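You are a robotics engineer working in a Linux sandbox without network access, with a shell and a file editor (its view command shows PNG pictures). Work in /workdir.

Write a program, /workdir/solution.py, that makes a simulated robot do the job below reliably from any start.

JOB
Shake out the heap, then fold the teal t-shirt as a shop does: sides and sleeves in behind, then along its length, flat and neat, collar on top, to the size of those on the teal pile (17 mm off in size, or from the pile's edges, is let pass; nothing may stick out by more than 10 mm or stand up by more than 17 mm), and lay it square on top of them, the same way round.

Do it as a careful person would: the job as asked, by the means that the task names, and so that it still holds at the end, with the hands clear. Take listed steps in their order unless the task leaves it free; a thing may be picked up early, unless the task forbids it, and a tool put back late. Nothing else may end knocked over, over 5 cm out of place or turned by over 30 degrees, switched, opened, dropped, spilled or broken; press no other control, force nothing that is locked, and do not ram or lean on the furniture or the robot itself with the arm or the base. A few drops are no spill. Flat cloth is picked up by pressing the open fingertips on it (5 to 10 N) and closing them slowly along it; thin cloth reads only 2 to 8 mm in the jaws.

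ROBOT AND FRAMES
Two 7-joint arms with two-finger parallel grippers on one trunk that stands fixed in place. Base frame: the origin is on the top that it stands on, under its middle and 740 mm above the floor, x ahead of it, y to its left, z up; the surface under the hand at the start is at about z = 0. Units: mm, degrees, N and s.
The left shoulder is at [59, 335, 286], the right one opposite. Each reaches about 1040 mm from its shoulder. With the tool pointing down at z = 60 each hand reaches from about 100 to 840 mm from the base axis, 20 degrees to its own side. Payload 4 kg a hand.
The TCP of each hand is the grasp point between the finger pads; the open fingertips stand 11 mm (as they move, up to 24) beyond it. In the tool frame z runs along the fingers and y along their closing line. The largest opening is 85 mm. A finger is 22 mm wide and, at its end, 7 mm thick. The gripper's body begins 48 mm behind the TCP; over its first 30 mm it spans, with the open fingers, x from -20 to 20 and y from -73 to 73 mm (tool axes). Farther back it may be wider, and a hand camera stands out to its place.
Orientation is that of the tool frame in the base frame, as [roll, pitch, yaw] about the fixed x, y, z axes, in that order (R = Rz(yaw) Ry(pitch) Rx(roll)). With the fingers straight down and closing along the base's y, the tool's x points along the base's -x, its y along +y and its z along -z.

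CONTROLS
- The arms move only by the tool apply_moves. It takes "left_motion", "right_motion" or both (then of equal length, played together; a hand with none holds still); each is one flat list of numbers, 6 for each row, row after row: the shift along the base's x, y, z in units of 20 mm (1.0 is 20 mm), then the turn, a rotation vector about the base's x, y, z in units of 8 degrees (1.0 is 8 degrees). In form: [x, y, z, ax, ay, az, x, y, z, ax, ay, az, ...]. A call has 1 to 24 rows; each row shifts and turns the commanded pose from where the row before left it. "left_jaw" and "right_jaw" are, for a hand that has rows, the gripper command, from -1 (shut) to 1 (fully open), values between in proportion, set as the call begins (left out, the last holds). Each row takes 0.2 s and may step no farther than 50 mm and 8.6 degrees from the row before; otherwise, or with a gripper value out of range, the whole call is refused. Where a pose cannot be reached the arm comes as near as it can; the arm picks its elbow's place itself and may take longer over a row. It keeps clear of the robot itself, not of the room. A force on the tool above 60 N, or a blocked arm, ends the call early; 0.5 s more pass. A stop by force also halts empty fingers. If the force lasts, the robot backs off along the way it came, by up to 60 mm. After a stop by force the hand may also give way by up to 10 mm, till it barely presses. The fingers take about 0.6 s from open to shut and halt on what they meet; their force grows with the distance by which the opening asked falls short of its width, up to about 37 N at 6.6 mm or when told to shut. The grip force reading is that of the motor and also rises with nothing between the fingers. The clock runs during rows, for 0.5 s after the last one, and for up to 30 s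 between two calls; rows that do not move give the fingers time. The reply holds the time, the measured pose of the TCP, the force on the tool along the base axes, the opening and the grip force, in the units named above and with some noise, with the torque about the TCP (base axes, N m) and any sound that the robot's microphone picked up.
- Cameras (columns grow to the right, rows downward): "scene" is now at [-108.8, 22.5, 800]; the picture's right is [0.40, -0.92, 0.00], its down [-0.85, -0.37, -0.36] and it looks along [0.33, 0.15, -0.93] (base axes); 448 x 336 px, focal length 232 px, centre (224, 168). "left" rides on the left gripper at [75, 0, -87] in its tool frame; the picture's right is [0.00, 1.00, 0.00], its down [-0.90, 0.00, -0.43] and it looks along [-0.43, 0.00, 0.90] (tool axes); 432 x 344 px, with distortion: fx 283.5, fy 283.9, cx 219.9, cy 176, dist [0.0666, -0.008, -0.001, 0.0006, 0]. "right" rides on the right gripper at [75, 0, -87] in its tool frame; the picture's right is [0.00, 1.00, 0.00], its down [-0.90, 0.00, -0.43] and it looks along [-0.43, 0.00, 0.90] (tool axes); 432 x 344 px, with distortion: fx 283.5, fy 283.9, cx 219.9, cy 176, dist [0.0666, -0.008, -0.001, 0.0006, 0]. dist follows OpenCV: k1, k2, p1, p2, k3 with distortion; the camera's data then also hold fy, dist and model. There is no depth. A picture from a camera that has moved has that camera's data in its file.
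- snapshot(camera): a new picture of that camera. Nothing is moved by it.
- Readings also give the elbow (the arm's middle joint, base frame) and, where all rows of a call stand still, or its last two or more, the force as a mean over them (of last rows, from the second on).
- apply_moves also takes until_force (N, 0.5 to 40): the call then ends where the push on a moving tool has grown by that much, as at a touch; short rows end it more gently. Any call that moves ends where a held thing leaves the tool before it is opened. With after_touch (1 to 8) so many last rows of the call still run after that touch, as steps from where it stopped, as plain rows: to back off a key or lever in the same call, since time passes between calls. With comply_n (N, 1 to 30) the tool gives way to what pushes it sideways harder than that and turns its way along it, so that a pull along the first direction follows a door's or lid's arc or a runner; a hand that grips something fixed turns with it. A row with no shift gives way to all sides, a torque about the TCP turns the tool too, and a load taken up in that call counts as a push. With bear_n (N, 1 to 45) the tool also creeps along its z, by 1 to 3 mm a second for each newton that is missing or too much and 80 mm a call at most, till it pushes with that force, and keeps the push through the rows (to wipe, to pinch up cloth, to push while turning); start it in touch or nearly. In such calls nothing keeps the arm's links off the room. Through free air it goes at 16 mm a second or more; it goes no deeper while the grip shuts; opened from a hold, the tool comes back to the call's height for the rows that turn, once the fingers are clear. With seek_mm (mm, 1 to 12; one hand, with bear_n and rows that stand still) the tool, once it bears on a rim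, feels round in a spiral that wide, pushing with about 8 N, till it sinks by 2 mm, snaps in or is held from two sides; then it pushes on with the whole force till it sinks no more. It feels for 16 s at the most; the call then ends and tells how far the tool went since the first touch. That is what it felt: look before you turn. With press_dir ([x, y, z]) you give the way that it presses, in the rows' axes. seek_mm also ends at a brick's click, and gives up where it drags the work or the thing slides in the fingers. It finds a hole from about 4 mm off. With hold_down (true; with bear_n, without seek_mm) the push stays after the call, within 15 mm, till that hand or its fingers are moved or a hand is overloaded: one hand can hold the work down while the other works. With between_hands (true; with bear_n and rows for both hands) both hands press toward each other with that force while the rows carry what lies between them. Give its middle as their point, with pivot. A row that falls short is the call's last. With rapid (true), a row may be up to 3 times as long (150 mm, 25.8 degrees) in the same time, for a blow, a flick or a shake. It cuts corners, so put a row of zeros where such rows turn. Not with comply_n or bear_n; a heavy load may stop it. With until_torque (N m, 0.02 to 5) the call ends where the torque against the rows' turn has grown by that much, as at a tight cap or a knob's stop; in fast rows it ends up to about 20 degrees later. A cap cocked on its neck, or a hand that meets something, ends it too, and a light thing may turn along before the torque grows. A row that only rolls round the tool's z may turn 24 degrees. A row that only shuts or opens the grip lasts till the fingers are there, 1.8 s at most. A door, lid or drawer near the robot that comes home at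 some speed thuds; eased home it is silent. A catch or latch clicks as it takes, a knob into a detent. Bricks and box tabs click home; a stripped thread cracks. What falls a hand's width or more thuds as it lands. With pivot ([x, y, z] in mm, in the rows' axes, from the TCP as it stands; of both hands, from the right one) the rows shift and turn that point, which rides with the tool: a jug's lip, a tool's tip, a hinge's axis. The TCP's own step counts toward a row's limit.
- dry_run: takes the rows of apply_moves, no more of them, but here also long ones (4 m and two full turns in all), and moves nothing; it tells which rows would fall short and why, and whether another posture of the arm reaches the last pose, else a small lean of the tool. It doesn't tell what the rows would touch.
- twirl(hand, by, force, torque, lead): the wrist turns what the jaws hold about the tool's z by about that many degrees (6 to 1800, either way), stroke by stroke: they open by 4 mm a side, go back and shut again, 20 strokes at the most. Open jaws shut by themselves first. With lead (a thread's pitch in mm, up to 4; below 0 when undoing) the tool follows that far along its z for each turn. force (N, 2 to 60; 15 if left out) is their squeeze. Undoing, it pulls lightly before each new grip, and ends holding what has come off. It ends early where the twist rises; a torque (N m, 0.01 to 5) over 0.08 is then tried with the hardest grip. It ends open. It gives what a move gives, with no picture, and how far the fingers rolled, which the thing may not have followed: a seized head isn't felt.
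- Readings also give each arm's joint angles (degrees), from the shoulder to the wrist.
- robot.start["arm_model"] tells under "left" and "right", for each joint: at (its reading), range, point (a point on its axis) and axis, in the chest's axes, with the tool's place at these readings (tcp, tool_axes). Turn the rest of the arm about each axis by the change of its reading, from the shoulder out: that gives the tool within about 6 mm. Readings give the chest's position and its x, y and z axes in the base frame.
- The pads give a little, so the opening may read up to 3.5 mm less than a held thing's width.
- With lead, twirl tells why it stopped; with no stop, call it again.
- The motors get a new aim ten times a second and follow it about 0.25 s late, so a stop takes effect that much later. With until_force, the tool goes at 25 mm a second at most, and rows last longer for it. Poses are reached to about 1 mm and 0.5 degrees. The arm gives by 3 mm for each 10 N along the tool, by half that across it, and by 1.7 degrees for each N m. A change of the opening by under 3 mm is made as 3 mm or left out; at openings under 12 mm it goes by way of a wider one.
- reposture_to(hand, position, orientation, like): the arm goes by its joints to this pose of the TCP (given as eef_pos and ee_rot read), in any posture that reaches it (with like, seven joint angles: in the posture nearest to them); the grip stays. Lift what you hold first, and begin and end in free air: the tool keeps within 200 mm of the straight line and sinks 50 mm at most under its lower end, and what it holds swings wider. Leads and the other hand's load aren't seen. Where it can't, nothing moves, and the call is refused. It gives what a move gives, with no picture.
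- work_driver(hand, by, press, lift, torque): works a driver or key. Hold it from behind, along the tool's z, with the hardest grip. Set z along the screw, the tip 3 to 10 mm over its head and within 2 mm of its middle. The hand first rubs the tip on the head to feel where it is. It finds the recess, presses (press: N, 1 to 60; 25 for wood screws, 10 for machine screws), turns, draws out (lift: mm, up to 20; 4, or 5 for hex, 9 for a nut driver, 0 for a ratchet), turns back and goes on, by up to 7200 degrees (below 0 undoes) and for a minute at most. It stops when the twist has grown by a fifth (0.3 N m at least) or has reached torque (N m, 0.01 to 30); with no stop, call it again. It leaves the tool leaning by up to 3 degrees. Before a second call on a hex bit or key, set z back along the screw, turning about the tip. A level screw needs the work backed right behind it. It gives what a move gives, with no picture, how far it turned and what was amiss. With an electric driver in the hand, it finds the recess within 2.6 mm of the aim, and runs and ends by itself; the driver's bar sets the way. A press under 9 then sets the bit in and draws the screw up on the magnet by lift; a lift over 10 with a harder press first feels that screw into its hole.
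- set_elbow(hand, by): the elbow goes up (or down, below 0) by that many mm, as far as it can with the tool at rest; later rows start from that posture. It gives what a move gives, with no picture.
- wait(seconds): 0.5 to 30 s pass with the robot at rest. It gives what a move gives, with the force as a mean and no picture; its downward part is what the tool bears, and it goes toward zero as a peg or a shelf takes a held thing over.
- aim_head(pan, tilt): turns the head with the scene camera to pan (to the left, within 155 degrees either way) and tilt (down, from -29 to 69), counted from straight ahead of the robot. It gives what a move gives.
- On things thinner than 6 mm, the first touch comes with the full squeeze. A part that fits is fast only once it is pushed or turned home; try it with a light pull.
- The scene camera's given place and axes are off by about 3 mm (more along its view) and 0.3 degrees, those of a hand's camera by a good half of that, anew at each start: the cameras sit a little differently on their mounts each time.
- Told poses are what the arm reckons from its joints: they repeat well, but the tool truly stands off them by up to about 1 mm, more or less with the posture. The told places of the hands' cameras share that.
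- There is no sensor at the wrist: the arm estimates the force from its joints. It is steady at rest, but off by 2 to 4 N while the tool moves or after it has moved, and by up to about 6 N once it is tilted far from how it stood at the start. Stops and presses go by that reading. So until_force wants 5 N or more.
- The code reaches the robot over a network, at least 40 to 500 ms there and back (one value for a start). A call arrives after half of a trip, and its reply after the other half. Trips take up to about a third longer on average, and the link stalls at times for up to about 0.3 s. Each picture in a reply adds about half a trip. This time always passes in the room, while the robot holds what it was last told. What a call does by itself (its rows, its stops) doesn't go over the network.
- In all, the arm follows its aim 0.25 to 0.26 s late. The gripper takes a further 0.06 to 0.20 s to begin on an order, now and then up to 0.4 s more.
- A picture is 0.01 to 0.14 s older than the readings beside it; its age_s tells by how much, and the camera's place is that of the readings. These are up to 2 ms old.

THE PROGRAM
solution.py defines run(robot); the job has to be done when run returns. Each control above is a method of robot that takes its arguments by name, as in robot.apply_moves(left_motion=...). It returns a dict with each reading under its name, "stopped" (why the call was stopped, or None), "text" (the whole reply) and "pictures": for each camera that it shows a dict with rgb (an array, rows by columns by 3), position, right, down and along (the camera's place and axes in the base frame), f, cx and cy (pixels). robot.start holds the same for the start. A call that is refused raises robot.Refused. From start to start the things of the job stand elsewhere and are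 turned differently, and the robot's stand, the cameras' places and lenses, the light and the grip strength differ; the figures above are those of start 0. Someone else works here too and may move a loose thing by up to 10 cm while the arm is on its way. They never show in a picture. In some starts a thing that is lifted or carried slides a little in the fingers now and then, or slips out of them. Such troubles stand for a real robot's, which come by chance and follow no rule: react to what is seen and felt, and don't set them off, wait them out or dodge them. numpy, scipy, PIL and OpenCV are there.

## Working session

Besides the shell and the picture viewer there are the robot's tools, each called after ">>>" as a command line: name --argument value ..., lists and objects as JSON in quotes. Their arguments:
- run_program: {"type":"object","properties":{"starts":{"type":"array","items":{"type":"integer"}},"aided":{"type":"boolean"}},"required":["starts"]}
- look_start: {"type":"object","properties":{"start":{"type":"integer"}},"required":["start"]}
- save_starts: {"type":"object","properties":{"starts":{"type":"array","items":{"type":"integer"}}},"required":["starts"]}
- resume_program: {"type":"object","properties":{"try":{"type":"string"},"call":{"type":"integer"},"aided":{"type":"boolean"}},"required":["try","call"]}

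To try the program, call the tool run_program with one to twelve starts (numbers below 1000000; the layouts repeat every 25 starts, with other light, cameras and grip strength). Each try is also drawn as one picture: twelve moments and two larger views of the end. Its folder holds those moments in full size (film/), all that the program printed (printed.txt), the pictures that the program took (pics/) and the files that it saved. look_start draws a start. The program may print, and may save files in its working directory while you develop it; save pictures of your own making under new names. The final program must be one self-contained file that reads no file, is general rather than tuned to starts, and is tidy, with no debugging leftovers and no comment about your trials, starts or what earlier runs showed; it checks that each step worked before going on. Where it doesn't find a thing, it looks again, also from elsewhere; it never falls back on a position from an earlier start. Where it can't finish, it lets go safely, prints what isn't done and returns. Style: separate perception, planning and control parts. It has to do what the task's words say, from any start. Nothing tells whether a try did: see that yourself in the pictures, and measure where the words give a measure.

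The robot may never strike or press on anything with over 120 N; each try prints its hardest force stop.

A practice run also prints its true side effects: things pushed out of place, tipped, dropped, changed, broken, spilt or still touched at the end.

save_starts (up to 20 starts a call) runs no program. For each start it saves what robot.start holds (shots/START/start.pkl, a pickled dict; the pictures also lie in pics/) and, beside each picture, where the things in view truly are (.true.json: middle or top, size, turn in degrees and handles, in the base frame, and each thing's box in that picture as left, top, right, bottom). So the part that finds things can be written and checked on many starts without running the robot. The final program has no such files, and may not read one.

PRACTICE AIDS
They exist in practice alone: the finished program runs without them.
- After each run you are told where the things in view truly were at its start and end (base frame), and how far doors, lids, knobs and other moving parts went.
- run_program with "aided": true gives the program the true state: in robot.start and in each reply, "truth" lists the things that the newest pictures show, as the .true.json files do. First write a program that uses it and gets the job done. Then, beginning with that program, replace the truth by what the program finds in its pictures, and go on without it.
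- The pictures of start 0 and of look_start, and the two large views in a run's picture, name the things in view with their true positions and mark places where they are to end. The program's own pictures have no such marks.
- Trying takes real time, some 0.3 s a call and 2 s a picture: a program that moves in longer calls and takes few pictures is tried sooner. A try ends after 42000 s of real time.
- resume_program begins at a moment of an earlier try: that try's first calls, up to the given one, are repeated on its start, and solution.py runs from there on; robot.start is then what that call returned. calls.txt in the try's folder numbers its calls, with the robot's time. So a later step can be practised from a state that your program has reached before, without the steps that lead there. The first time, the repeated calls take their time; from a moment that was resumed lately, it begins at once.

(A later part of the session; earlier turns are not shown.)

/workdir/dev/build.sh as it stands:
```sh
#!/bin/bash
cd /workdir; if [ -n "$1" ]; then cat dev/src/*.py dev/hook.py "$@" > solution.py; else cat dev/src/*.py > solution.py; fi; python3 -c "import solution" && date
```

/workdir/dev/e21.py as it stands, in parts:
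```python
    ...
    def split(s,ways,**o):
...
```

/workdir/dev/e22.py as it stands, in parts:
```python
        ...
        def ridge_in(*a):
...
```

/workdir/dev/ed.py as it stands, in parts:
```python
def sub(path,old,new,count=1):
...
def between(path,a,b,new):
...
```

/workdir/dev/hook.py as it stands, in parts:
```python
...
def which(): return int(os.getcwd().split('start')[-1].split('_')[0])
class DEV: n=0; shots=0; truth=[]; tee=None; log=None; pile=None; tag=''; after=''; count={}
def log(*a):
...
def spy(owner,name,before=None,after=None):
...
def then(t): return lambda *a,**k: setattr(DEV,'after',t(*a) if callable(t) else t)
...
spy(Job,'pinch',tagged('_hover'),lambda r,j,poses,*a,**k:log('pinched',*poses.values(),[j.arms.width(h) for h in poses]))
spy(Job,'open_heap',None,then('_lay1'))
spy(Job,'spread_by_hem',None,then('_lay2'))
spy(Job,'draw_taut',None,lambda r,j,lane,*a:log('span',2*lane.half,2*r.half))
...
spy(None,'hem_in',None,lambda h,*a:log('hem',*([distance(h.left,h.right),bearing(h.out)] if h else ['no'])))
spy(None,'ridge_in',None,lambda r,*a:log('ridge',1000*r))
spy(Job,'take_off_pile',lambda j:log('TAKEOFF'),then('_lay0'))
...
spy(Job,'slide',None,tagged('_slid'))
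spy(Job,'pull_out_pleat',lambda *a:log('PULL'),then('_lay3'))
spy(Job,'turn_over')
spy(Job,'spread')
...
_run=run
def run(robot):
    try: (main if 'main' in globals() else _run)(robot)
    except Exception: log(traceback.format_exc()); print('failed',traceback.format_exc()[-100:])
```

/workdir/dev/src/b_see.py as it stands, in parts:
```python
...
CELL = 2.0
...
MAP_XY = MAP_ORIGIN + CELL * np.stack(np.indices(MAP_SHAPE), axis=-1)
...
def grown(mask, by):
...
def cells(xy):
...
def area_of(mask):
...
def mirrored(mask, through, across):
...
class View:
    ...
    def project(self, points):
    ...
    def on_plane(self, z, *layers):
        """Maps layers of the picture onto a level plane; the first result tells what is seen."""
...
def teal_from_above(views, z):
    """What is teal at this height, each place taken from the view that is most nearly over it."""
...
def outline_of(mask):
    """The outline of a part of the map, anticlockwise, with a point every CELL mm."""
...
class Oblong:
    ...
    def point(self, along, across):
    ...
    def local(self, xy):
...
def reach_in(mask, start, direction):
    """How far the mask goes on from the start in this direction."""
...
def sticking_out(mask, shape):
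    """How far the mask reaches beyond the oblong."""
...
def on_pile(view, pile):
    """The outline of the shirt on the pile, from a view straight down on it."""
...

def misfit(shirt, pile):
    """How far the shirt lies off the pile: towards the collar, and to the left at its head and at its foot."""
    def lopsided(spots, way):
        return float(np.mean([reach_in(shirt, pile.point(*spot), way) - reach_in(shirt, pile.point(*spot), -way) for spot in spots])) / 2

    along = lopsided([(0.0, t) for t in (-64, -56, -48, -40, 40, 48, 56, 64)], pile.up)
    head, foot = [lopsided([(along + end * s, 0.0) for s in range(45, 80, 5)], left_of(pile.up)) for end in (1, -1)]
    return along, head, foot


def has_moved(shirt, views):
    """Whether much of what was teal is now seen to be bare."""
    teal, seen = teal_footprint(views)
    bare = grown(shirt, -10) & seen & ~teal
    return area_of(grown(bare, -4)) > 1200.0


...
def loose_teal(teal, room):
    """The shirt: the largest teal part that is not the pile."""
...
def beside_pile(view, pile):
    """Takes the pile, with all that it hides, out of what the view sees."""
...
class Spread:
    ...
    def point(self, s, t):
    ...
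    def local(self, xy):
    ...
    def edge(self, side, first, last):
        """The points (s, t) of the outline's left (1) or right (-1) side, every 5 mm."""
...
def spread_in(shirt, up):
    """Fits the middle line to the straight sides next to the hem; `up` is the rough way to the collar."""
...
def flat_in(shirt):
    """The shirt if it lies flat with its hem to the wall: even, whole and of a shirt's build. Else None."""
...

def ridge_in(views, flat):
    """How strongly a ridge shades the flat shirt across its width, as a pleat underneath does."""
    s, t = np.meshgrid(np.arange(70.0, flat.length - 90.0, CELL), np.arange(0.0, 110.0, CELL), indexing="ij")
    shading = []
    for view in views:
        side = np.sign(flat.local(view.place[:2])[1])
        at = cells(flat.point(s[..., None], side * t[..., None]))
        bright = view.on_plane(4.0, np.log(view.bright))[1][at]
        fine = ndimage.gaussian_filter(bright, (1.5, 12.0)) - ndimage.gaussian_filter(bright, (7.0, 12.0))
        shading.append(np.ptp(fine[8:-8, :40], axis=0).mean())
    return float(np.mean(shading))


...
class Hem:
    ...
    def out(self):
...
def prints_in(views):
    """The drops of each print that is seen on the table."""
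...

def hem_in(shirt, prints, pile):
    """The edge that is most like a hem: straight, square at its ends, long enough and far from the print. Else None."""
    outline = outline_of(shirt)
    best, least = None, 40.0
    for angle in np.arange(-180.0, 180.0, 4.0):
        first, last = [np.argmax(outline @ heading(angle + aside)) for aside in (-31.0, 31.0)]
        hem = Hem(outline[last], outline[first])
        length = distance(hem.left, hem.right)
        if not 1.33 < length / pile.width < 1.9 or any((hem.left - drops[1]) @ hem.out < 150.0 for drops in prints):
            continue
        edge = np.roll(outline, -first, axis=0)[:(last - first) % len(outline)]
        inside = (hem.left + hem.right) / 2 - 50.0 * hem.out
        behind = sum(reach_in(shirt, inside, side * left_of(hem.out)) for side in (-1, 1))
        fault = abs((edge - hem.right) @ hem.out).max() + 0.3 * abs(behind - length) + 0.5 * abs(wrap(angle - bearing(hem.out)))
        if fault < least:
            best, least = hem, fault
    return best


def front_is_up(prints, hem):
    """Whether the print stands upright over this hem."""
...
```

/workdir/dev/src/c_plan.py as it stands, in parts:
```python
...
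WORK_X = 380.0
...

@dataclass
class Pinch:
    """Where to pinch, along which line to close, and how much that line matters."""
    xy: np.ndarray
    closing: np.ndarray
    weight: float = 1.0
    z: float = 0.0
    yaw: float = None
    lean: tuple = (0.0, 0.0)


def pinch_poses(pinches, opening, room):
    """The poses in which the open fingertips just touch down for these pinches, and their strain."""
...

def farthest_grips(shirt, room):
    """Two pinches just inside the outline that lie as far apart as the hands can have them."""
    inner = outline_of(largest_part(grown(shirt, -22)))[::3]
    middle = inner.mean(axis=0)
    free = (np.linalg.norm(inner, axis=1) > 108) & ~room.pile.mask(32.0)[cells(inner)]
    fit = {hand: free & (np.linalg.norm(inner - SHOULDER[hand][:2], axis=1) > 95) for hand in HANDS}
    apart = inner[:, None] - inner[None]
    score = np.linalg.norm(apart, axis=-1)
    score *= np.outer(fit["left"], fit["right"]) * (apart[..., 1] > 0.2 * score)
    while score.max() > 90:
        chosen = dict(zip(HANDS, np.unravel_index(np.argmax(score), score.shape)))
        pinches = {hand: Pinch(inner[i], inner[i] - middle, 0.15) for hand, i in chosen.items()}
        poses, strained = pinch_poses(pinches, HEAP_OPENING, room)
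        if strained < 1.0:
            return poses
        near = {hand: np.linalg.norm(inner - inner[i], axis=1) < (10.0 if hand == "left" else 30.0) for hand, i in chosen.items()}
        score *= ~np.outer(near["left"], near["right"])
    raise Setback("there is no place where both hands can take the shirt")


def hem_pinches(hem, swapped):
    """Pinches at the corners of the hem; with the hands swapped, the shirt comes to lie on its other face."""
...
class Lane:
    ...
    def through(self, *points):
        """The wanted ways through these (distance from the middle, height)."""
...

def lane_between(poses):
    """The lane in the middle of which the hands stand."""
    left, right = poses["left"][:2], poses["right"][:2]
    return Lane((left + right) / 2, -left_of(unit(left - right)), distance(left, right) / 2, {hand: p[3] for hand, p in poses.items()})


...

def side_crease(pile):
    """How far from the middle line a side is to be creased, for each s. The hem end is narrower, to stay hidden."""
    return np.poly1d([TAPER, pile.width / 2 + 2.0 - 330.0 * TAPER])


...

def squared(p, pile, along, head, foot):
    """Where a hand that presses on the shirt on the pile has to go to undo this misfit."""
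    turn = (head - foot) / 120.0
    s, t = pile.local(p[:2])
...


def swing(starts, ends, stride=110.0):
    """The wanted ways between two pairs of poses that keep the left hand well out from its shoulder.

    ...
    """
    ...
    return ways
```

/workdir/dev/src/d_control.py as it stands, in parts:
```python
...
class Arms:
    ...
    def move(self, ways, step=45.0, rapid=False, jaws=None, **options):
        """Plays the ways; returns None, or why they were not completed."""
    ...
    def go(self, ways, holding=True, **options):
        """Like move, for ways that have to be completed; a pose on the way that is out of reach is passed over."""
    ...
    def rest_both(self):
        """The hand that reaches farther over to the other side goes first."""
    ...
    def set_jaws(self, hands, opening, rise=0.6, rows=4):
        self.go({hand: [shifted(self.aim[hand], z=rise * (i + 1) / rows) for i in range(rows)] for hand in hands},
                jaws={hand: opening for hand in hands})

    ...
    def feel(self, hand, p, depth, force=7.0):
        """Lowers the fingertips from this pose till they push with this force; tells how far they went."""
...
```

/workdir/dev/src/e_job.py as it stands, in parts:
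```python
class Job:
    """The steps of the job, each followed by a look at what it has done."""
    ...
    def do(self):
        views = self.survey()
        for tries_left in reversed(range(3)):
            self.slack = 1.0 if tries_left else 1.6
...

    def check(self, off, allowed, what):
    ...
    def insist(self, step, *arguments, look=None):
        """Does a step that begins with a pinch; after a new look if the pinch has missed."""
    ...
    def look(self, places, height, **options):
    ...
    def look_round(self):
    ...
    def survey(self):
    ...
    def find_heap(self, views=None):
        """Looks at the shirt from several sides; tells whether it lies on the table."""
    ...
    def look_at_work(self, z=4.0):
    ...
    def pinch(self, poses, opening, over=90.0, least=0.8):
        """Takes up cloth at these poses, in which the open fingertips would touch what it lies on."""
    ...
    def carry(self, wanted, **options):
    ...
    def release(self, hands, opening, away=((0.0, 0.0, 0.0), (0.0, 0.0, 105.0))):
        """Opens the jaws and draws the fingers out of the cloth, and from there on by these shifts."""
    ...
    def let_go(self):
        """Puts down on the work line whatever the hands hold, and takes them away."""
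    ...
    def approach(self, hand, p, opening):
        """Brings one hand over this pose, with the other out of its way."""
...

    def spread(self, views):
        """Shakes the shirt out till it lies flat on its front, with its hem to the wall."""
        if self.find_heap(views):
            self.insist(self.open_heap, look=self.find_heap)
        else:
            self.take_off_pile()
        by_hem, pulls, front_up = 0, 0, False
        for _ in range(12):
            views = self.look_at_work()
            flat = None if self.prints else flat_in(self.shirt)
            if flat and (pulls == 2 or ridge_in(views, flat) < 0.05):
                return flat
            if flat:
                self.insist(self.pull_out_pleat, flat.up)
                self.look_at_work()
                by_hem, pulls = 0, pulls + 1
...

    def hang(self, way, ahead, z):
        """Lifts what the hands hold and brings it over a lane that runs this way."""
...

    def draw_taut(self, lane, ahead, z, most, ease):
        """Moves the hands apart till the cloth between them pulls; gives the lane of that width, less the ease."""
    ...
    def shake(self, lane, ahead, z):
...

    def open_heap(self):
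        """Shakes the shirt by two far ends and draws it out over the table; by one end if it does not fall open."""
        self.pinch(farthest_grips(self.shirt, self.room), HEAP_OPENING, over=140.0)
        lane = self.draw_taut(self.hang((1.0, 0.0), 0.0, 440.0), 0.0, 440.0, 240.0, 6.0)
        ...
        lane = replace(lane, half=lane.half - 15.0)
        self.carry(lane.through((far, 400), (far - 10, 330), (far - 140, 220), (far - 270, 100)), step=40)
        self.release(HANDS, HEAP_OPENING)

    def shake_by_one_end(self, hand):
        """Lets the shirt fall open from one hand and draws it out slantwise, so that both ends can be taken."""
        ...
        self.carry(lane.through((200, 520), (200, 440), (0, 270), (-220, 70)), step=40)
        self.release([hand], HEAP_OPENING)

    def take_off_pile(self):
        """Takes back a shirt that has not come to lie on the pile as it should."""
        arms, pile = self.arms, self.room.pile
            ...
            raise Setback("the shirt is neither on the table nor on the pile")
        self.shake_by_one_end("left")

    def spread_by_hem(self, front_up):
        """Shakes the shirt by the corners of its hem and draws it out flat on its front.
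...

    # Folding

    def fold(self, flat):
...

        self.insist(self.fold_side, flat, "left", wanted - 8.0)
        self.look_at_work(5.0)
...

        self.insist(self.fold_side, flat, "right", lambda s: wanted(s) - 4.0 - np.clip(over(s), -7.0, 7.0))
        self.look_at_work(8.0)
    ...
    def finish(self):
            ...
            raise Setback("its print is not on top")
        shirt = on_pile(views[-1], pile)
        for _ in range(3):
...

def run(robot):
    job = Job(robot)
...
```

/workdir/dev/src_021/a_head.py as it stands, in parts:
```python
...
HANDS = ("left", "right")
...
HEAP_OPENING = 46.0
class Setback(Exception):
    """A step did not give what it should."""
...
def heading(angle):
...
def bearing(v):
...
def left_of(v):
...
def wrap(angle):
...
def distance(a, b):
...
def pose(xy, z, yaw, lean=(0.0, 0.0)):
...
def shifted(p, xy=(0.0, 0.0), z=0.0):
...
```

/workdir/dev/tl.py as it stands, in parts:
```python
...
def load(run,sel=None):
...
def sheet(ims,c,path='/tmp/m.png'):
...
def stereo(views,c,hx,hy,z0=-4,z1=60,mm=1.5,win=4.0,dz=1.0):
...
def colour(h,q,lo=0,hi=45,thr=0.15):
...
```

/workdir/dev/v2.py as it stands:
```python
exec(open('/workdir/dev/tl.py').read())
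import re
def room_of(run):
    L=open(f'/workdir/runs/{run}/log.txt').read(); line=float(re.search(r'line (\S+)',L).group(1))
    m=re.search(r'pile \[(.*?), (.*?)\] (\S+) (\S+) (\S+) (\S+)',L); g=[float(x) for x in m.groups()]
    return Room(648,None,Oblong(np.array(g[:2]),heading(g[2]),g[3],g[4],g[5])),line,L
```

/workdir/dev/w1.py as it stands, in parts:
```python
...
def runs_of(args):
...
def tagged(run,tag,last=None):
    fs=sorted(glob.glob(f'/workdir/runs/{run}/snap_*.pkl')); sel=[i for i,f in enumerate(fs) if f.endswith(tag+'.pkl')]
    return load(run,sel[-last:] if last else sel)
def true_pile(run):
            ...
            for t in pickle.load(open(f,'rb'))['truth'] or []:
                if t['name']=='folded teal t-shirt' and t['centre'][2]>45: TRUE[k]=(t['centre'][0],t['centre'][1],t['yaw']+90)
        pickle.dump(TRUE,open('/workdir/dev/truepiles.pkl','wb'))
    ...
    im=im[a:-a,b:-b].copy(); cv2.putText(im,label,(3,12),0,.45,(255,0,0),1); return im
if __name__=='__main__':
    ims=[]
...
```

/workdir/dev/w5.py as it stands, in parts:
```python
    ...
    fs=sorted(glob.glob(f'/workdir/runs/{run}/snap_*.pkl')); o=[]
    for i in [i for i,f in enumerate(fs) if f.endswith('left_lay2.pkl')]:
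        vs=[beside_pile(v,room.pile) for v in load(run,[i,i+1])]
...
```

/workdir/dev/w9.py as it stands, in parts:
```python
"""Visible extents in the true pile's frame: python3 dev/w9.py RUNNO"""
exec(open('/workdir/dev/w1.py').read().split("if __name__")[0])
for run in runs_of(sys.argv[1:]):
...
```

View /tmp/m.png

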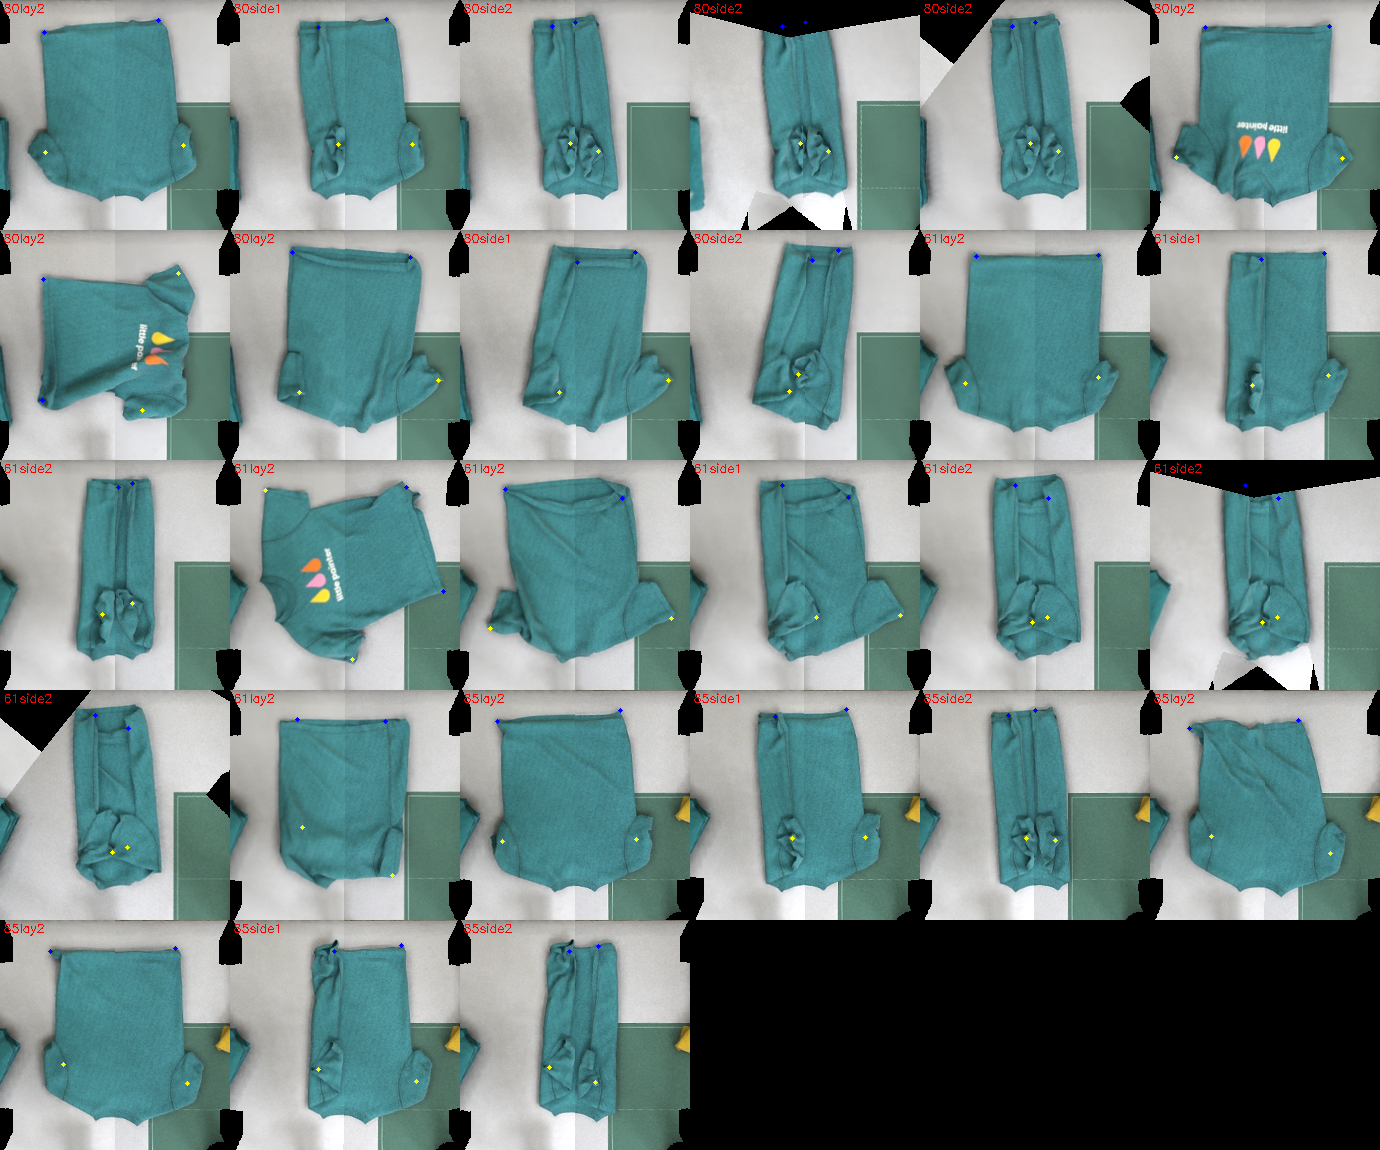

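```bash
cd /workdir; cat > /tmp/z.py <<'EOF'
exec(open('/workdir/dev/w1.py').read().split("if __name__")[0])
def feats(sh,vs):
    flat=spread_in(sh,(-1.,0))
    even=area_of(sh&mirrored(sh,flat.hem,left_of(flat.up)))/area_of(sh)
    whole=area_of(sh)/(2*flat.half*flat.length)
    s,t=flat.local(flat.outline).T
    top=(s>flat.length-30); collar=(t[top].max()+t[top].min())/2
    tips=[t[(sg*t>10)][np.argmax(s[(sg*t>10)])] for sg in (1,-1)]
    sh_=[reach_in(sh,flat.point(200,sg*110),flat.up) for sg in (1,-1)]
    l,r=flat.edge(1,30,230),flat.edge(-1,30,230); w=l[:,1]-r[:,1]
    S,T=np.meshgrid(np.arange(20.,flat.length-90,CELL),np.arange(-120.,120,CELL),indexing='ij'); at=cells(flat.point(S[...,None],T[...,None])); e=[]
    for v in vs:
        seen,b=v.on_plane(4.,np.log(v.bright)); f=ndimage.gaussian_filter(b,1.5)-ndimage.gaussian_filter(b,6.)
        side=np.sign(flat.local(v.place[:2])[1]); e.append(abs(f[at][T*side>0]))
    e=np.concatenate(e)
    return 'even %.3f whole %.2f L %d half %d collar %3d tips %3d %3d shoulders %3d wptp %2d rough %.0f %.0f ang %d'%(even,whole,flat.length,flat.half,collar,*tips,sh_[0]-sh_[1],np.ptp(w),1000*np.percentile(e,90),1000*np.percentile(e,99),wrap(bearing(flat.up)-180))
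for r in ('018','021','023'):
  for run in runs_of([r]):
    room,line,L=room_of(run); fs=sorted(glob.glob(f'/workdir/runs/{run}/snap_*.pkl'))
    for n,i in enumerate([i for i,f in enumerate(fs) if re.search(r'left_lay2.pkl',f) and 'right_lay2' in fs[min(i+1,len(fs)-1)]]):
        vs=[beside_pile(v,room.pile) for v in load(run,[i,i+1])]
        if prints_in(vs): continue
        try:
            sh=loose_teal(teal_from_above(vs,4.0)[0],room); f=flat_in(sh)
            t=[t for t in vs[0].truth if t['name']=='teal t-shirt'][0]; fl=spread_in(sh,(-1.,0))
            if f or area_of(sh)>112000: print(run[2:3],run[9:],n,'OK' if f else '--',feats(sh,vs),'neck %d'%fl.local(np.array(t['neck'][:2]))[1])
        except Setback as e: pass
EOF
python3 /tmp/z.py
```

```text
8 25 0 OK even 0.987 whole 1.01 L 421 half 159 collar  -3 tips  45 -53 shoulders  -2 wptp  8 rough 20 36 ang 0 neck -3
8 26 0 OK even 0.972 whole 1.01 L 417 half 158 collar  10 tips  56 -42 shoulders  10 wptp 12 rough 21 47 ang 0 neck 8
8 28 0 OK even 0.984 whole 1.01 L 432 half 157 collar   0 tips  43 -35 shoulders   1 wptp 10 rough 20 33 ang 0 neck 0
8 29 0 OK even 0.973 whole 0.99 L 424 half 160 collar   4 tips  54 -46 shoulders   6 wptp  7 rough 21 37 ang 0 neck 3
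8 30 0 OK even 0.966 whole 0.99 L 420 half 156 collar  10 tips  51 -10 shoulders   9 wptp 12 rough 30 59 ang -2 neck 1
8 31 0 OK even 0.975 whole 1.01 L 438 half 161 collar   3 tips  59 -42 shoulders   2 wptp 14 rough 22 42 ang -2 neck 8
8 32 0 OK even 0.981 whole 1.00 L 429 half 162 collar   2 tips  54 -46 shoulders   2 wptp 15 rough 20 45 ang -3 neck -1
8 33 0 OK even 0.976 whole 1.01 L 423 half 160 collar   5 tips  52 -39 shoulders   3 wptp 10 rough 22 38 ang 0 neck 1
8 35 0 OK even 0.981 whole 1.01 L 427 half 160 collar   1 tips  44 -37 shoulders   2 wptp 13 rough 22 37 ang 0 neck -4
8 37 0 OK even 0.956 whole 1.04 L 409 half 158 collar   6 tips  49 -29 shoulders   6 wptp 11 rough 25 45 ang -1 neck 2
8 37 1 OK even 0.982 whole 1.02 L 408 half 161 collar   5 tips  55 -42 shoulders   7 wptp 15 rough 21 46 ang -1 neck 3
8 37 2 OK even 0.980 whole 1.01 L 407 half 162 collar   5 tips  54 -44 shoulders   5 wptp 36 rough 21 51 ang -1 neck 3
8 37 3 OK even 0.977 whole 1.02 L 406 half 160 collar   7 tips  58 -42 shoulders   6 wptp 45 rough 23 92 ang -3 neck 3
8 37 4 OK even 0.975 whole 1.01 L 403 half 162 collar   8 tips  52 -48 shoulders  10 wptp 55 rough 23 69 ang 0 neck 0
8 38 0 OK even 0.975 whole 1.02 L 413 half 158 collar   0 tips  49 -32 shoulders   0 wptp 16 rough 27 64 ang 0 neck 3
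8 39 0 OK even 0.972 whole 1.03 L 412 half 155 collar  -1 tips  48 -43 shoulders   1 wptp 14 rough 26 51 ang 0 neck 2
1 50 0 OK even 0.983 whole 1.01 L 425 half 159 collar   0 tips  56 -41 shoulders  -1 wptp  4 rough 23 42 ang 0 neck 4
1 51 0 OK even 0.974 whole 1.02 L 423 half 158 collar  10 tips  46 -41 shoulders   9 wptp 13 rough 22 36 ang 1 neck -1
1 52 0 OK even 0.977 whole 1.01 L 417 half 158 collar  13 tips  57 -39 shoulders  11 wptp  7 rough 23 41 ang 0 neck 6
1 54 0 OK even 0.975 whole 1.01 L 413 half 159 collar  10 tips  49 -47 shoulders  11 wptp  4 rough 18 29 ang 0 neck 3
1 55 0 OK even 0.978 whole 1.02 L 417 half 158 collar   2 tips  56 -40 shoulders   1 wptp 13 rough 20 43 ang -1 neck 8
1 56 0 OK even 0.982 whole 1.00 L 423 half 160 collar   6 tips  54 -43 shoulders   4 wptp  9 rough 20 34 ang 2 neck 4
1 57 0 OK even 0.980 whole 1.01 L 424 half 156 collar  -2 tips  49 -43 shoulders  -3 wptp  6 rough 21 45 ang 2 neck 0
1 59 0 OK even 0.959 whole 1.01 L 428 half 157 collar  30 tips  34 -35 shoulders  15 wptp 13 rough 28 58 ang 5 neck -8
1 61 0 OK even 0.969 whole 1.01 L 406 half 158 collar  -8 tips  48 -31 shoulders  -4 wptp 12 rough 27 51 ang -2 neck 4
1 61 1 OK even 0.982 whole 1.01 L 401 half 159 collar  -3 tips  38 -43 shoulders  -1 wptp 11 rough 28 57 ang 0 neck 6
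1 63 0 OK even 0.982 whole 1.02 L 417 half 157 collar   0 tips  60 -40 shoulders   1 wptp  4 rough 23 42 ang 0 neck 7
1 64 0 OK even 0.970 whole 1.00 L 427 half 153 collar  11 tips  45 -30 shoulders   9 wptp  8 rough 25 48 ang 3 neck 1
3 39 0 OK even 0.977 whole 1.01 L 429 half 158 collar   6 tips  56 -38 shoulders   3 wptp  6 rough 22 42 ang 0 neck 5
3 61 0 OK even 0.974 whole 1.02 L 420 half 158 collar  -4 tips  52 -28 shoulders  -1 wptp  3 rough 20 41 ang -2 neck 7
3 61 2 OK even 0.965 whole 1.02 L 434 half 150 collar  -4 tips  10 -47 shoulders   2 wptp 16 rough 52 127 ang 4 neck -17
3 61 3 -- even 0.971 whole 0.92 L 403 half 152 collar  -3 tips  31 -33 shoulders   9 wptp 17 rough 44 100 ang -1 neck -10
3 62 0 OK even 0.978 whole 0.99 L 429 half 158 collar   5 tips  46 -43 shoulders   3 wptp  8 rough 22 38 ang 0 neck -1
3 75 1 -- even 0.956 whole 0.96 L 437 half 144 collar  -9 tips  10 -34 shoulders  -4 wptp 14 rough 76 170 ang -2 neck -14
3 75 6 OK even 0.959 whole 1.04 L 398 half 148 collar   0 tips  21 -18 shoulders   1 wptp 36 rough 91 192 ang 4 neck 0
3 76 0 OK even 0.976 whole 1.02 L 417 half 157 collar   1 tips  50 -39 shoulders  -1 wptp  6 rough 25 43 ang 2 neck 5
3 77 1 -- even 0.944 whole 1.01 L 419 half 141 collar  -5 tips  11 -43 shoulders   2 wptp  8 rough 102 191 ang 0 neck -22
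3 77 2 OK even 0.963 whole 0.99 L 433 half 153 collar   7 tips  10 -46 shoulders   4 wptp 18 rough 46 152 ang -4 neck -16
3 80 0 OK even 0.964 whole 1.00 L 429 half 154 collar  17 tips  52 -45 shoulders  13 wptp 12 rough 22 43 ang 5 neck 1
3 80 3 OK even 0.940 whole 0.97 L 435 half 156 collar  14 tips  47 -11 shoulders   6 wptp 16 rough 49 109 ang -4 neck 19
3 82 0 OK even 0.974 whole 1.02 L 409 half 155 collar   3 tips  58 -22 shoulders   4 wptp  4 rough 20 35 ang -4 neck 20
3 82 3 OK even 0.952 whole 1.05 L 435 half 154 collar  11 tips  52 -37 shoulders  14 wptp 15 rough 33 106 ang 0 neck 12
3 83 0 OK even 0.969 whole 1.01 L 427 half 154 collar   9 tips  53 -41 shoulders   8 wptp 16 rough 23 42 ang 4 neck 1
3 83 2 OK even 0.940 whole 1.01 L 412 half 157 collar  29 tips  57 -21 shoulders  25 wptp  9 rough 20 36 ang -1 neck 14
3 85 0 OK even 0.976 whole 1.00 L 424 half 156 collar  11 tips  50 -42 shoulders   9 wptp 21 rough 28 64 ang 3 neck -1
3 85 1 -- even 0.924 whole 1.02 L 413 half 143 collar  23 tips  34 -62 shoulders  29 wptp 72 rough 42 97 ang 4 neck -8
3 85 2 OK even 0.954 whole 1.01 L 415 half 151 collar  20 tips  45 -50 shoulders  21 wptp 34 rough 22 43 ang 0 neck 1
3 88 0 OK even 0.949 whole 1.03 L 422 half 153 collar  11 tips  41 -34 shoulders   8 wptp  4 rough 37 106 ang 2 neck -8
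```

```bash
cd /workdir; sed -n 60,70p dev/tl.py; cat > dev/w10.py <<'EOF'
"""Height maps at the end: python3 dev/w10.py RUNNO"""
exec(open('/workdir/dev/w1.py').read().split("if __name__")[0])
ims=[]
for run in runs_of(sys.argv[1:]):
    p=tagged(run,'_pat')[:4]
    if len(p)<4: continue
    P=true_pile(run); h,q=stereo(p,P.middle,150,150,56,104,1.5,3.0)
    X,Y=np.meshgrid(np.arange(P.middle[0]+150,P.middle[0]-150,-1.5),np.arange(P.middle[1]+150,P.middle[1]-150,-1.5),indexing='ij')
    l=P.local(np.dstack([X,Y])); m=(abs(l[...,0]+5)<98)&(abs(l[...,1])<75)&(q>.2)
    t=[t for t in p[0].truth or [] if t['name']=='teal t-shirt']
    print(run,'pct',np.percentile(h[m],(5,25,50,75,95,99)) if m.any() else '', 'cover %.2f'%(m.sum()*2.25/196/150),'true top',t and t[0]['top_z'])
    im=colour(h,q,60,100); im=cv2.warpAffine(im,cv2.getRotationMatrix2D((100,100),-bearing(P.up),1),(200,200)); cv2.putText(im,run[9:],(3,12),0,.45,(255,255,255),1); ims.append(im)
sheet(ims,7)
EOF
python3 dev/w10.py 023
```

```text
def colour(h,q,lo=0,hi=45,thr=0.15):
    im=cv2.applyColorMap(np.clip((h-lo)/(hi-lo)*255,0,255).astype(np.uint8),cv2.COLORMAP_TURBO)[...,::-1].copy(); im[q<thr]=128; return im
023_start39 pct [74. 83. 86. 89. 94. 97.] cover 0.99 true top 95.0
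023_start61 pct [79. 82. 84. 86. 89. 91.] cover 0.99 true top 91.0
023_start62 pct [76. 82. 84. 86. 90. 93.] cover 1.00 true top 94.0
023_start76 pct [74. 80. 83. 86. 90. 91.] cover 0.99 true top 92.0
023_start82 pct [72. 82. 85. 88. 91. 96.] cover 1.00 true top 92.0
023_start83 pct [76. 80. 83. 87. 89. 90.] cover 1.00 true top 92.0
023_start88 pct [72. 77. 81. 84. 91. 92.] cover 0.98 true top 95.0
```

View /tmp/m.png

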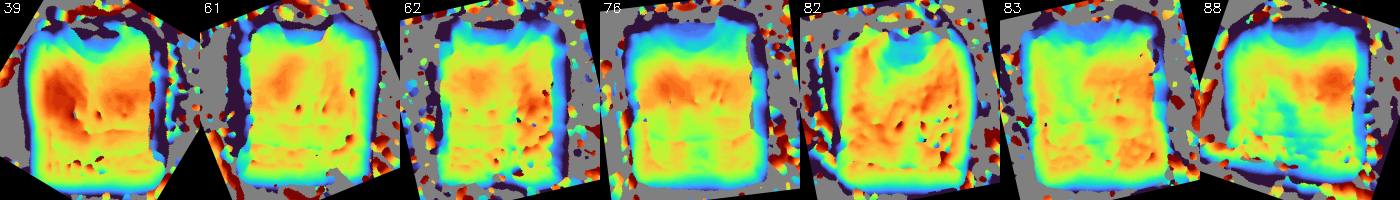

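```bash
cd /workdir; cp -r dev/src dev/src_023; cat dev/ed.py; python3 - <<'EOF'
exec(open('dev/ed.py').read())
# perception
between(B,'def misfit(shirt, pile):','def has_moved(','''def side_on_pile(view, pile, side):
    """How far the top layer reaches to one side at the shoulders, and how much shows beyond it.

    Where a lower layer shows, the top layer's edge draws a dark line on it.
    """
    s, t = np.meshgrid(np.arange(44.0, 73.0, 2.0), np.arange(58.0, 135.0), indexing="ij")
    spots = np.dstack([pile.point(s[..., None], side * t[..., None]), np.full(s.shape, pile.top + 22.0)])
    pixels = view.project(spots).astype(np.float32)
    bright, cloth = [cv2.remap(layer.astype(np.float32), pixels, None, cv2.INTER_LINEAR) for layer in (view.bright, view.cloth)]
    bright = ndimage.gaussian_filter(np.log(bright + 0.01), (1.5, 0.5))
    outer = np.argmax(np.c_[cloth < 0.5, np.ones(len(s))], axis=1)
    falls = np.argmax(np.c_[bright[:, :-5] - bright[:, 5:] > 0.12, np.ones(len(s))], axis=1) + 9
    edge = np.minimum(outer, falls)
    return float(t[0, 0] + np.median(edge)), float(np.median(outer - edge))


def misfit(view, pile):
    """How far the top layer's shoulders are too far to the left, and the most that shows beside them."""
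    (left, beyond_left), (right, beyond_right) = [side_on_pile(view, pile, side) for side in (1, -1)]
    return (left - right) / 2 + (beyond_right - beyond_left) / 3, max(beyond_left, beyond_right)


''')
between(B,'def ridge_in(views, flat):','@dataclass\nclass Hem','''def roughness_in(views, flat):
    """How strongly wrinkles shade the flat shirt; each view tells for the half that it is over."""
    s, t = np.meshgrid(np.arange(20.0, flat.length - 90.0, CELL), np.arange(0.0, 120.0, CELL), indexing="ij")
    shading = []
    for view in views:
        side = np.sign(flat.local(view.place[:2])[1])
        _, bright = view.on_plane(4.0, np.log(view.bright))
        fine = ndimage.gaussian_filter(bright, 1.5) - ndimage.gaussian_filter(bright, 6.0)
        shading.append(abs(fine[cells(flat.point(s[..., None], side * t[..., None]))]))
    return float(np.percentile(shading, 90))


''')
sub(B,'''def hem_in(shirt, prints, pile):
    """The edge that is most like a hem: straight, square at its ends, long enough and far from the print. Else None."""
    outline = outline_of(shirt)
    best, least = None, 40.0
    for angle in np.arange(-180.0, 180.0, 4.0):
''','''def hem_in(shirt, prints, pile, way=None):
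    """The edge that is most like a hem: straight, square at its ends, long enough and far from the print. Else None."""
    if area_of(shirt) < 1.5 * pile.width * pile.length:
        return None
    outline = outline_of(shirt)
    best, least = None, 40.0
    for angle in np.arange(-180.0, 180.0, 4.0) if way is None else bearing(way) + np.arange(-24.0, 25.0, 4.0):
''')
# planning
sub(C,'''def farthest_grips(shirt, room):
    """Two pinches just inside the outline that lie as far apart as the hands can have them."""''','''@dataclass
class Lay:
    """What is known of the shirt from how it was last laid down."""
    fresh_ends: tuple = tuple(range(0, 180, 10))
    hem_way: np.ndarray = None
    times_by_hem: int = 0
    front_up: bool = False


def farthest_grips(shirt, room, bearings):
    """Two pinches just inside the outline, as far apart along one of these bearings as the hands can have them."""''')
sub(C,'''    score = np.linalg.norm(apart, axis=-1)
    score *= np.outer(fit["left"], fit["right"]) * (apart[..., 1] > 0.2 * score)
''','''    score = abs(apart @ heading(np.array(bearings))).max(axis=-1)
    score *= np.outer(fit["left"], fit["right"]) * (apart[..., 1] > 0.2 * np.linalg.norm(apart, axis=-1))
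''')
between(C,'def lane_between(poses):','def side_crease(','')
between(C,'def squared(p, pile, along, head, foot):','def swing(','''def squared(p, pile, off):
    """Where a hand that presses on the shirt on the pile has to go to turn its shoulders back about its foot."""
    foot = pile.point(-pile.length / 2, 0.0)
    turn = -(1.25 * off + 2.0 * np.sign(off)) / (pile.length / 2 + 58.0)
    return p + np.r_[turn * left_of(p[:2] - foot), 0.0, np.degrees(turn), 0.0, 0.0]


''')
# control
sub(D,'''                jaws={hand: opening for hand in hands})''','''                holding=False, jaws={hand: opening for hand in hands})''')
sub(E,'for tries_left in reversed(range(3)):','for tries_left in reversed(range(4)):')
between(E,'    def spread(self, views):','    def hang(self','''    def spread(self, views):
        """Shakes the shirt out till it lies flat on its front, with its hem to the wall."""
        lay = self.insist(self.open_heap, Lay(), look=self.find_heap) if self.find_heap(views) else self.take_off_pile()
        for shakes in range(12):
            views = self.look_at_work()
            flat = None if self.prints else flat_in(self.shirt)
            if flat and roughness_in(views, flat) < (0.04 + 0.002 * shakes) * self.slack:
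                return flat
            hem = hem_in(self.shirt, self.prints, self.room.pile, lay.hem_way)
            lay.front_up = lay.front_up or bool(hem) and front_is_up(self.prints, hem)
            by_hem = hem and (lay.times_by_hem < 2 or lay.front_up)
            lay = self.insist(self.spread_by_hem if by_hem else self.open_heap, lay)
        raise Setback("the shirt does not come to lie flat")

''')
sub(E,'''    def open_heap(self):''','''    def open_heap(self, lay):''')
sub(E,'farthest_grips(self.shirt, self.room), HEAP','farthest_grips(self.shirt, self.room, lay.fresh_ends), HEAP')
sub(E,'''(far - 270, 100)), step=40)
        self.release(HANDS, HEAP_OPENING)
''','''(far - 270, 100)), step=40)
        self.release(HANDS, HEAP_OPENING)
        return Lay(fresh_ends=(-25, 25))
''')
sub(E,'''        self.release([hand], HEAP_OPENING)

    def take_off_pile''','''        self.release([hand], HEAP_OPENING)
        return Lay()

    def take_off_pile''')
sub(E,'''        self.shake_by_one_end("left")''','''        return self.shake_by_one_end("left")''')
between(E,'    def spread_by_hem(self, front_up):','    # Folding','''    def spread_by_hem(self, lay):
        """Shakes the shirt by the corners of its hem and draws it out flat on its front.

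        If the hands would have to cross for that, it is only turned sideways, front up.
        """
        hem = hem_in(self.shirt, self.prints, self.room.pile, lay.hem_way)
        if not hem:
            return replace(lay, hem_way=None)
        sideways = (-1 if lay.front_up else 1) * hem.out[0] < -0.4
        self.pinch(pinch_poses(hem_pinches(hem, lay.front_up != sideways), 28.0, self.room)[0], 28.0)
        if sideways:
            left_is_nearer = self.arms.aim["left"][0] < self.arms.aim["right"][0]
            lane = self.hang((0.0, 1.0 if left_is_nearer else -1.0), -60.0, 480.0)
            self.carry(lane.through((-140, 425), (-10, 230), (125, 55), (145, 32)), step=40)
        else:
            lane = self.hang((1.0, 0.0), -50.0, 530.0)
            lane = self.draw_taut(lane, -50.0, 530.0, lane.half + 30.0, 3.0)
            self.shake(lane, -50.0, 530.0)
            far = self.room.wall - WORK_X - 92.0
            self.carry(lane.through((-130, 495), (-205, 462), (-220, 425), (-130, 335), (20, 180), (far - 30, 55), (far, 32)), step=40)
        self.release(HANDS, 36.0)
        return Lay((bearing(lane.way) + 90.0,), lane.way, lay.times_by_hem + 1, sideways)

''')
sub(E,'"left", wanted - 8.0)','"left", wanted - 4.0)')
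sub(E,'wanted(s) - 4.0 - np.clip(over(s), -7.0, 7.0))','wanted(s) - 2.0 - np.clip(over(s), -8.0, 8.0))')
between(E,'''        shirt = on_pile(views[-1], pile)''','''def run(robot)''','''        view = views[-1]
        off, showing = misfit(view, pile)
        for _ in range(3):
            if abs(off) < 5.0:
                break
            self.slide(off)
            view, = self.look({"left": pile.middle}, 400, towards=pile.middle)
            off, showing = misfit(view, pile)
        self.check(sticking_out(on_pile(view, pile), pile), 21.0, "it hangs over")
        self.check(showing, 14.0, "a lower layer shows")
        self.arms.rest_both()

    def slide(self, off):
        """Presses on the shirt on the pile and slides its shoulders this far to the right."""
        arms, pile = self.arms, self.room.pile
        spot = Pinch(pile.point(30.0, 0.0), pile.up, 0.5, z=pile.top + 42.0)
        start = pinch_poses({"left": spot}, 80.0, self.room)[0]["left"]
        self.approach("left", start, 80.0)
        arms.feel("left", start, 36.0, force=6.0)
        end = squared(arms.aim["left"], pile, off)
        arms.move({"left": [end, end]}, step=5.0)
        arms.go({"left": shifted(arms.aim["left"], z=90.0)}, holding=False)


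''')
EOF
cat > /tmp/z.py <<'EOF'
exec(open('/workdir/dev/w1.py').read().split("if __name__")[0])
for r in ('018','021','023'):
  for run in runs_of([r]):
    p=tagged(run,'_pat')
    if len(p)<4: continue
    P=true_pile(run); room=room_of(run)[0]; Q=room.pile
    vs=([p[3]]+[v for v in tagged(run,'_slid') if distance(v.place[:2],P.middle)<25 and v.place[2]<430]) if r=='023' else p[:1]
    print(run[2:3],run[9:],' | '.join('L %3d+%2d R %3d+%2d off %5.1f over %d'%(*side_on_pile(v,Q,1),*side_on_pile(v,Q,-1),misfit(v,Q)[0],sticking_out(on_pile(v,Q),Q)) for v in vs))
EOF
python3 /tmp/z.py
```

```text
def sub(path,old,new,count=1):
    s=open(path).read(); assert old in s,(path,old[:60]); open(path,'w').write(s.replace(old,new,count))
def between(path,a,b,new):
    s=open(path).read(); i=s.index(a); j=s.index(b,i) if b else len(s); open(path,'w').write(s[:i]+new+s[j:])
A,B,C,D,E=['/workdir/dev/src/'+n+'.py' for n in ('a_head','b_see','c_plan','d_control','e_job')]; H='/workdir/dev/hook.py'
8 25 L  96+ 0 R 104+ 0 off  -4.0 over 14
8 26 L 102+ 0 R  84+ 0 off   9.0 over 13
8 28 L 104+ 0 R  85+ 0 off   9.5 over 13
8 29 L  94+ 0 R  91+ 1 off   1.8 over 6
8 30 L  86+ 0 R  98+ 0 off  -6.0 over 17
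8 31 L 107+ 0 R  77+ 7 off  17.3 over 16
8 32 L 109+ 0 R  89+ 0 off  10.0 over 25
8 33 L  85+ 0 R  95+ 0 off  -5.0 over 13
8 35 L  87+ 0 R 101+ 0 off  -7.0 over 11
8 38 L  93+ 0 R  90+ 0 off   1.5 over 36
8 39 L 100+ 0 R  86+ 0 off   7.0 over 22
1 50 L  93+ 0 R  97+ 0 off  -2.0 over 8
1 51 L 109+ 0 R  81+ 4 off  15.3 over 18
1 52 L  83+ 0 R  93+ 0 off  -5.0 over 6
1 55 L  81+ 9 R 102+ 0 off -13.5 over 12
1 56 L  94+ 0 R  90+ 0 off   2.0 over 8
1 57 L  86+ 0 R 112+ 0 off -13.0 over 21
1 59 L  97+ 0 R  92+ 0 off   2.5 over 7
1 61 L  87+ 0 R 110+ 0 off -11.5 over 21
1 64 L 101+ 0 R  85+ 0 off   8.0 over 12
3 39 L  98+ 0 R  87+ 0 off   5.5 over 8 | L  98+ 0 R  84+ 0 off   7.0 over 8 | L  97+ 0 R  86+ 0 off   5.5 over 7
3 61 L  86+ 0 R 103+ 0 off  -8.5 over 13 | L  89+ 0 R  98+ 0 off  -4.5 over 8
3 62 L  83+ 9 R  87+ 0 off  -5.0 over 7 | L  80+11 R  88+ 0 off  -7.7 over 8
3 76 L 104+ 0 R  85+ 0 off   9.5 over 13 | L 101+ 0 R  87+ 0 off   7.0 over 11 | L  99+ 0 R  88+ 0 off   5.5 over 11 | L  98+ 0 R  88+ 0 off   5.0 over 11
3 82 L  70+29 R  94+ 0 off -21.7 over 11 | L  72+28 R  95+ 0 off -20.8 over 10 | L  71+28 R  95+ 0 off -21.3 over 11 | L  71+28 R  95+ 0 off -21.3 over 10
3 83 L 108+ 0 R  84+ 0 off  12.0 over 17 | L 103+ 0 R  93+ 0 off   5.0 over 11
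3 88 L 101+ 0 R  98+ 0 off   1.5 over 8 | L  97+ 0 R 102+ 0 off  -2.5 over 11 | L  97+ 0 R 101+ 0 off  -2.0 over 11 | L  97+ 0 R 101+ 0 off  -2.0 over 11
```

```bash
cd /workdir; python3 - <<'EOF'
exec(open('dev/ed.py').read())
sub(B,'np.ones(len(s))], axis=1) + 9','np.ones(len(s))], axis=1) + 8')
sub(H,"spy(None,'ridge_in',None,lambda r,*a:log('ridge',1000*r))","spy(None,'roughness_in',None,lambda r,*a:log('rough',1000*r))")
sub(H,"spy(Job,'pull_out_pleat',lambda *a:log('PULL'),then('_lay3'))\n","spy(Job,'look_round',tagged('_round'))\n")
sub(H,"spy(Job,'look_round',tagged('_round'))","spy(Job,'look_round',lambda j:j.room and setattr(DEV,'tag','_round'))")
sub(H,"spy(Job,'open_heap',None,then('_lay1'))","spy(Job,'open_heap',lambda j,l:log('OPEN',*l.fresh_ends[:2]),then('_lay1'))")
sub(H,"spy(Job,'spread_by_hem',None,then('_lay2'))","spy(Job,'spread_by_hem',lambda j,l:log('HEM',*['up']*l.front_up),then('_lay2'))")
sub(H,"except Exception: log(traceback.format_exc()); print('failed',traceback.format_exc()[-100:])","except TimeoutError: log('CAP'); print('cap')\n    except Exception: log(traceback.format_exc()); print('failed',traceback.format_exc()[-100:])")
EOF
cat > dev/e23.py <<'EOF'
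CAP=3.2*3600
def fail_once(what):
    f=Job.check; n=[0]
    def g(j,off,allowed,w):
        f(j,off,allowed,w)
        if w==what and not n[0]: n[0]=1; log('FORCED FAIL',w); raise Setback('forced '+w)
    Job.check=g
def mess(job,rng):
    arms=job.arms; inner=MAP_XY[grown(job.shirt,-22)]; inner=inner[(inner[:,0]>200)&(inner[:,0]<540)]
    xy=inner[rng.integers(len(inner))]; hand='left' if xy[1]>job.line else 'right'; log('MESS',xy); job.misses=1
    job.pinch(pinch_poses({hand:Pinch(xy,heading(rng.uniform(0,180)),.1)},46.,job.room)[0],46.)
    p=arms.aim[hand]; to=np.array([340,job.line])+rng.uniform(-50,50,2)
    job.carry({hand:[shifted(p,z=250.),pose(to,480.,p[3]),pose(to,rng.uniform(200,400),p[3])]})
    job.release([hand],46.)
def main(robot):
    s=which()
    if s not in (100,102,103,105,108):
        fail_once('a lower layer shows'); return _run(robot)
    job=Job(robot); views=job.survey(); rng=np.random.default_rng(s)
    job.find_heap(views); job.insist(job.open_heap,Lay(),look=job.find_heap); job.look_at_work(); ok=True
    while True:
        try:
            if ok: mess(job,rng)
            ok=False; job.spread(job.look_round()); log('SPREAD OK'); ok=True
        except Setback as e: log('AGAIN',str(e)); job.let_go(); ok=False
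EOF
dev/build.sh dev/e23.py; for r in 023_start62 023_start83; do timeout 500 python3 dev/mock.py $r | cut -c1-130 | head -60 | paste -sd'|' | sed -E 's/pinched [^|]*\|/P|/g'; done
```

```text
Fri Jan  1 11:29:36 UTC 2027
Beginning again: the length is off by 206 mm.|Beginning again: forced a lower layer shows.|Beginning again: the width is off by 15 mm.|Not done: the shirt does not lie square on the pile (its print is not on top).|cpu 17 sim 658|onpile [290.9, 312.4] -11.6 178.0 219.5 55.59|pile [290.9, 312.4] -11.6 178.0 219.5 55.59 wall 648.0 line -20.0|OPEN 0 10|P|span 186.01 468.0|hem 281.38 6.69|HEM|hem 281.38 6.69|P|span 245.38 299.38|flat [587.9, -14.4] 179.87 429.81 158.01|rough 21.58|P|check the first side's crease is off -18.68|P|check the width is off -14.93|strip [594.0, -32.5] -179.31 432.42 82.03|P|folded [387.4, -34.5] -177.3 167.0 424.0 20.0|check the length is off 206.5|SETBACK in check : the length is off by 206 mm|LETGO|TAKEOFF|felt 52.0|BYONE left|hem 281.38 6.69|HEM|hem 281.38 6.69|MOVED|SETBACK in pinch : the shirt has been moved|SETBACK in spread_by_hem : the shirt has been moved|HEM|hem 281.38 6.69|P|span 245.38 299.38|flat [587.9, -14.4] 179.87 429.81 158.01|rough 21.58|MOVED|SETBACK in pinch : the shirt has been moved|SETBACK in turn_over : the shirt has been moved|SETBACK in fold_side : the shirt has been moved|P|check the first side's crease is off -17.43|MOVED|SETBACK in pinch : the shirt has been moved|SETBACK in turn_over : the shirt has been moved|SETBACK in fold_side : the shirt has been moved|P|check the width is off -14.93|strip [594.0, -32.5] -179.31 432.42 82.03|MOVED|SETBACK in pinch : the shirt has been moved|SETBACK in turn_over : the shirt has been moved|strip [405.7, -40.0] -179.12 224.22 84.04|pinched [391.0, 9.9, 23.7, 270.9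, 0.0, -3.0] [392.5, -88.8, 24.2, -269.1, -0.1, 6.0] [5.0, 5.0]
Beginning again: forced a lower layer shows.|Beginning again: its print is not on top.|Beginning again: its print is not on top.|Not done: the shirt does not lie square on the pile (its print is not on top).|cpu 17 sim 867|onpile [248.0, 519.2] -11.5 182.0 222.0 56.15|pile [248.0, 519.2] -11.5 182.0 222.0 56.15 wall 646.0 line 75.0|OPEN 0 10|P|span 182.51 468.0|hem 285.77 0.6|HEM|hem 285.77 0.6|P|span 249.77 303.77|flat [580.7, 97.7] -175.76 427.15 154.7|rough 23.37|P|check the first side's crease is off -7.58|P|check the width is off -6.86|strip [594.7, 95.4] -175.43 435.48 90.42|P|folded [283.0, 67.5] -173.8 186.0 220.5 20.0|check the length is off 0.5|check a part sticks out 1.96|onpile [247.8, 519.6] -11.6 181.0 222.0 56.15|pile2 [247.8, 519.6] -11.6 181.0 222.0 56.15|folded [279.6, 60.5] -179.0 183.0 220.0 20.0|laying [-81.0, 64.5] [-81.0, -59.2] [181.1, 599.9, 108.2, 258.4, 0.0, -3.0] [162.9, 471.1, 108.2, -101.6, -6.0, 21.0]|P|felt 32.0|misfit 11.5 0.0|felt 36.0|misfit 5.0 0.0|felt 36.0|misfit 5.0 0.0|felt 36.0|misfit 5.0 0.0|check it hangs over 12.15|check a lower layer shows 0.0|FORCED FAIL a lower layer shows|SETBACK in finish : forced a lower layer shows|LETGO|TAKEOFF|felt 52.0|BYONE left|flat no 46604.0|hem no|OPEN 0 10|P|span 304.41 468.0|flat no 108492.0|hem 305.18 2.53|HEM|hem 305.18 2.53|MOVED|SETBACK in pinch : the shirt has been moved|SETBACK in spread_by_hem : the shirt has been moved|HEM
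```

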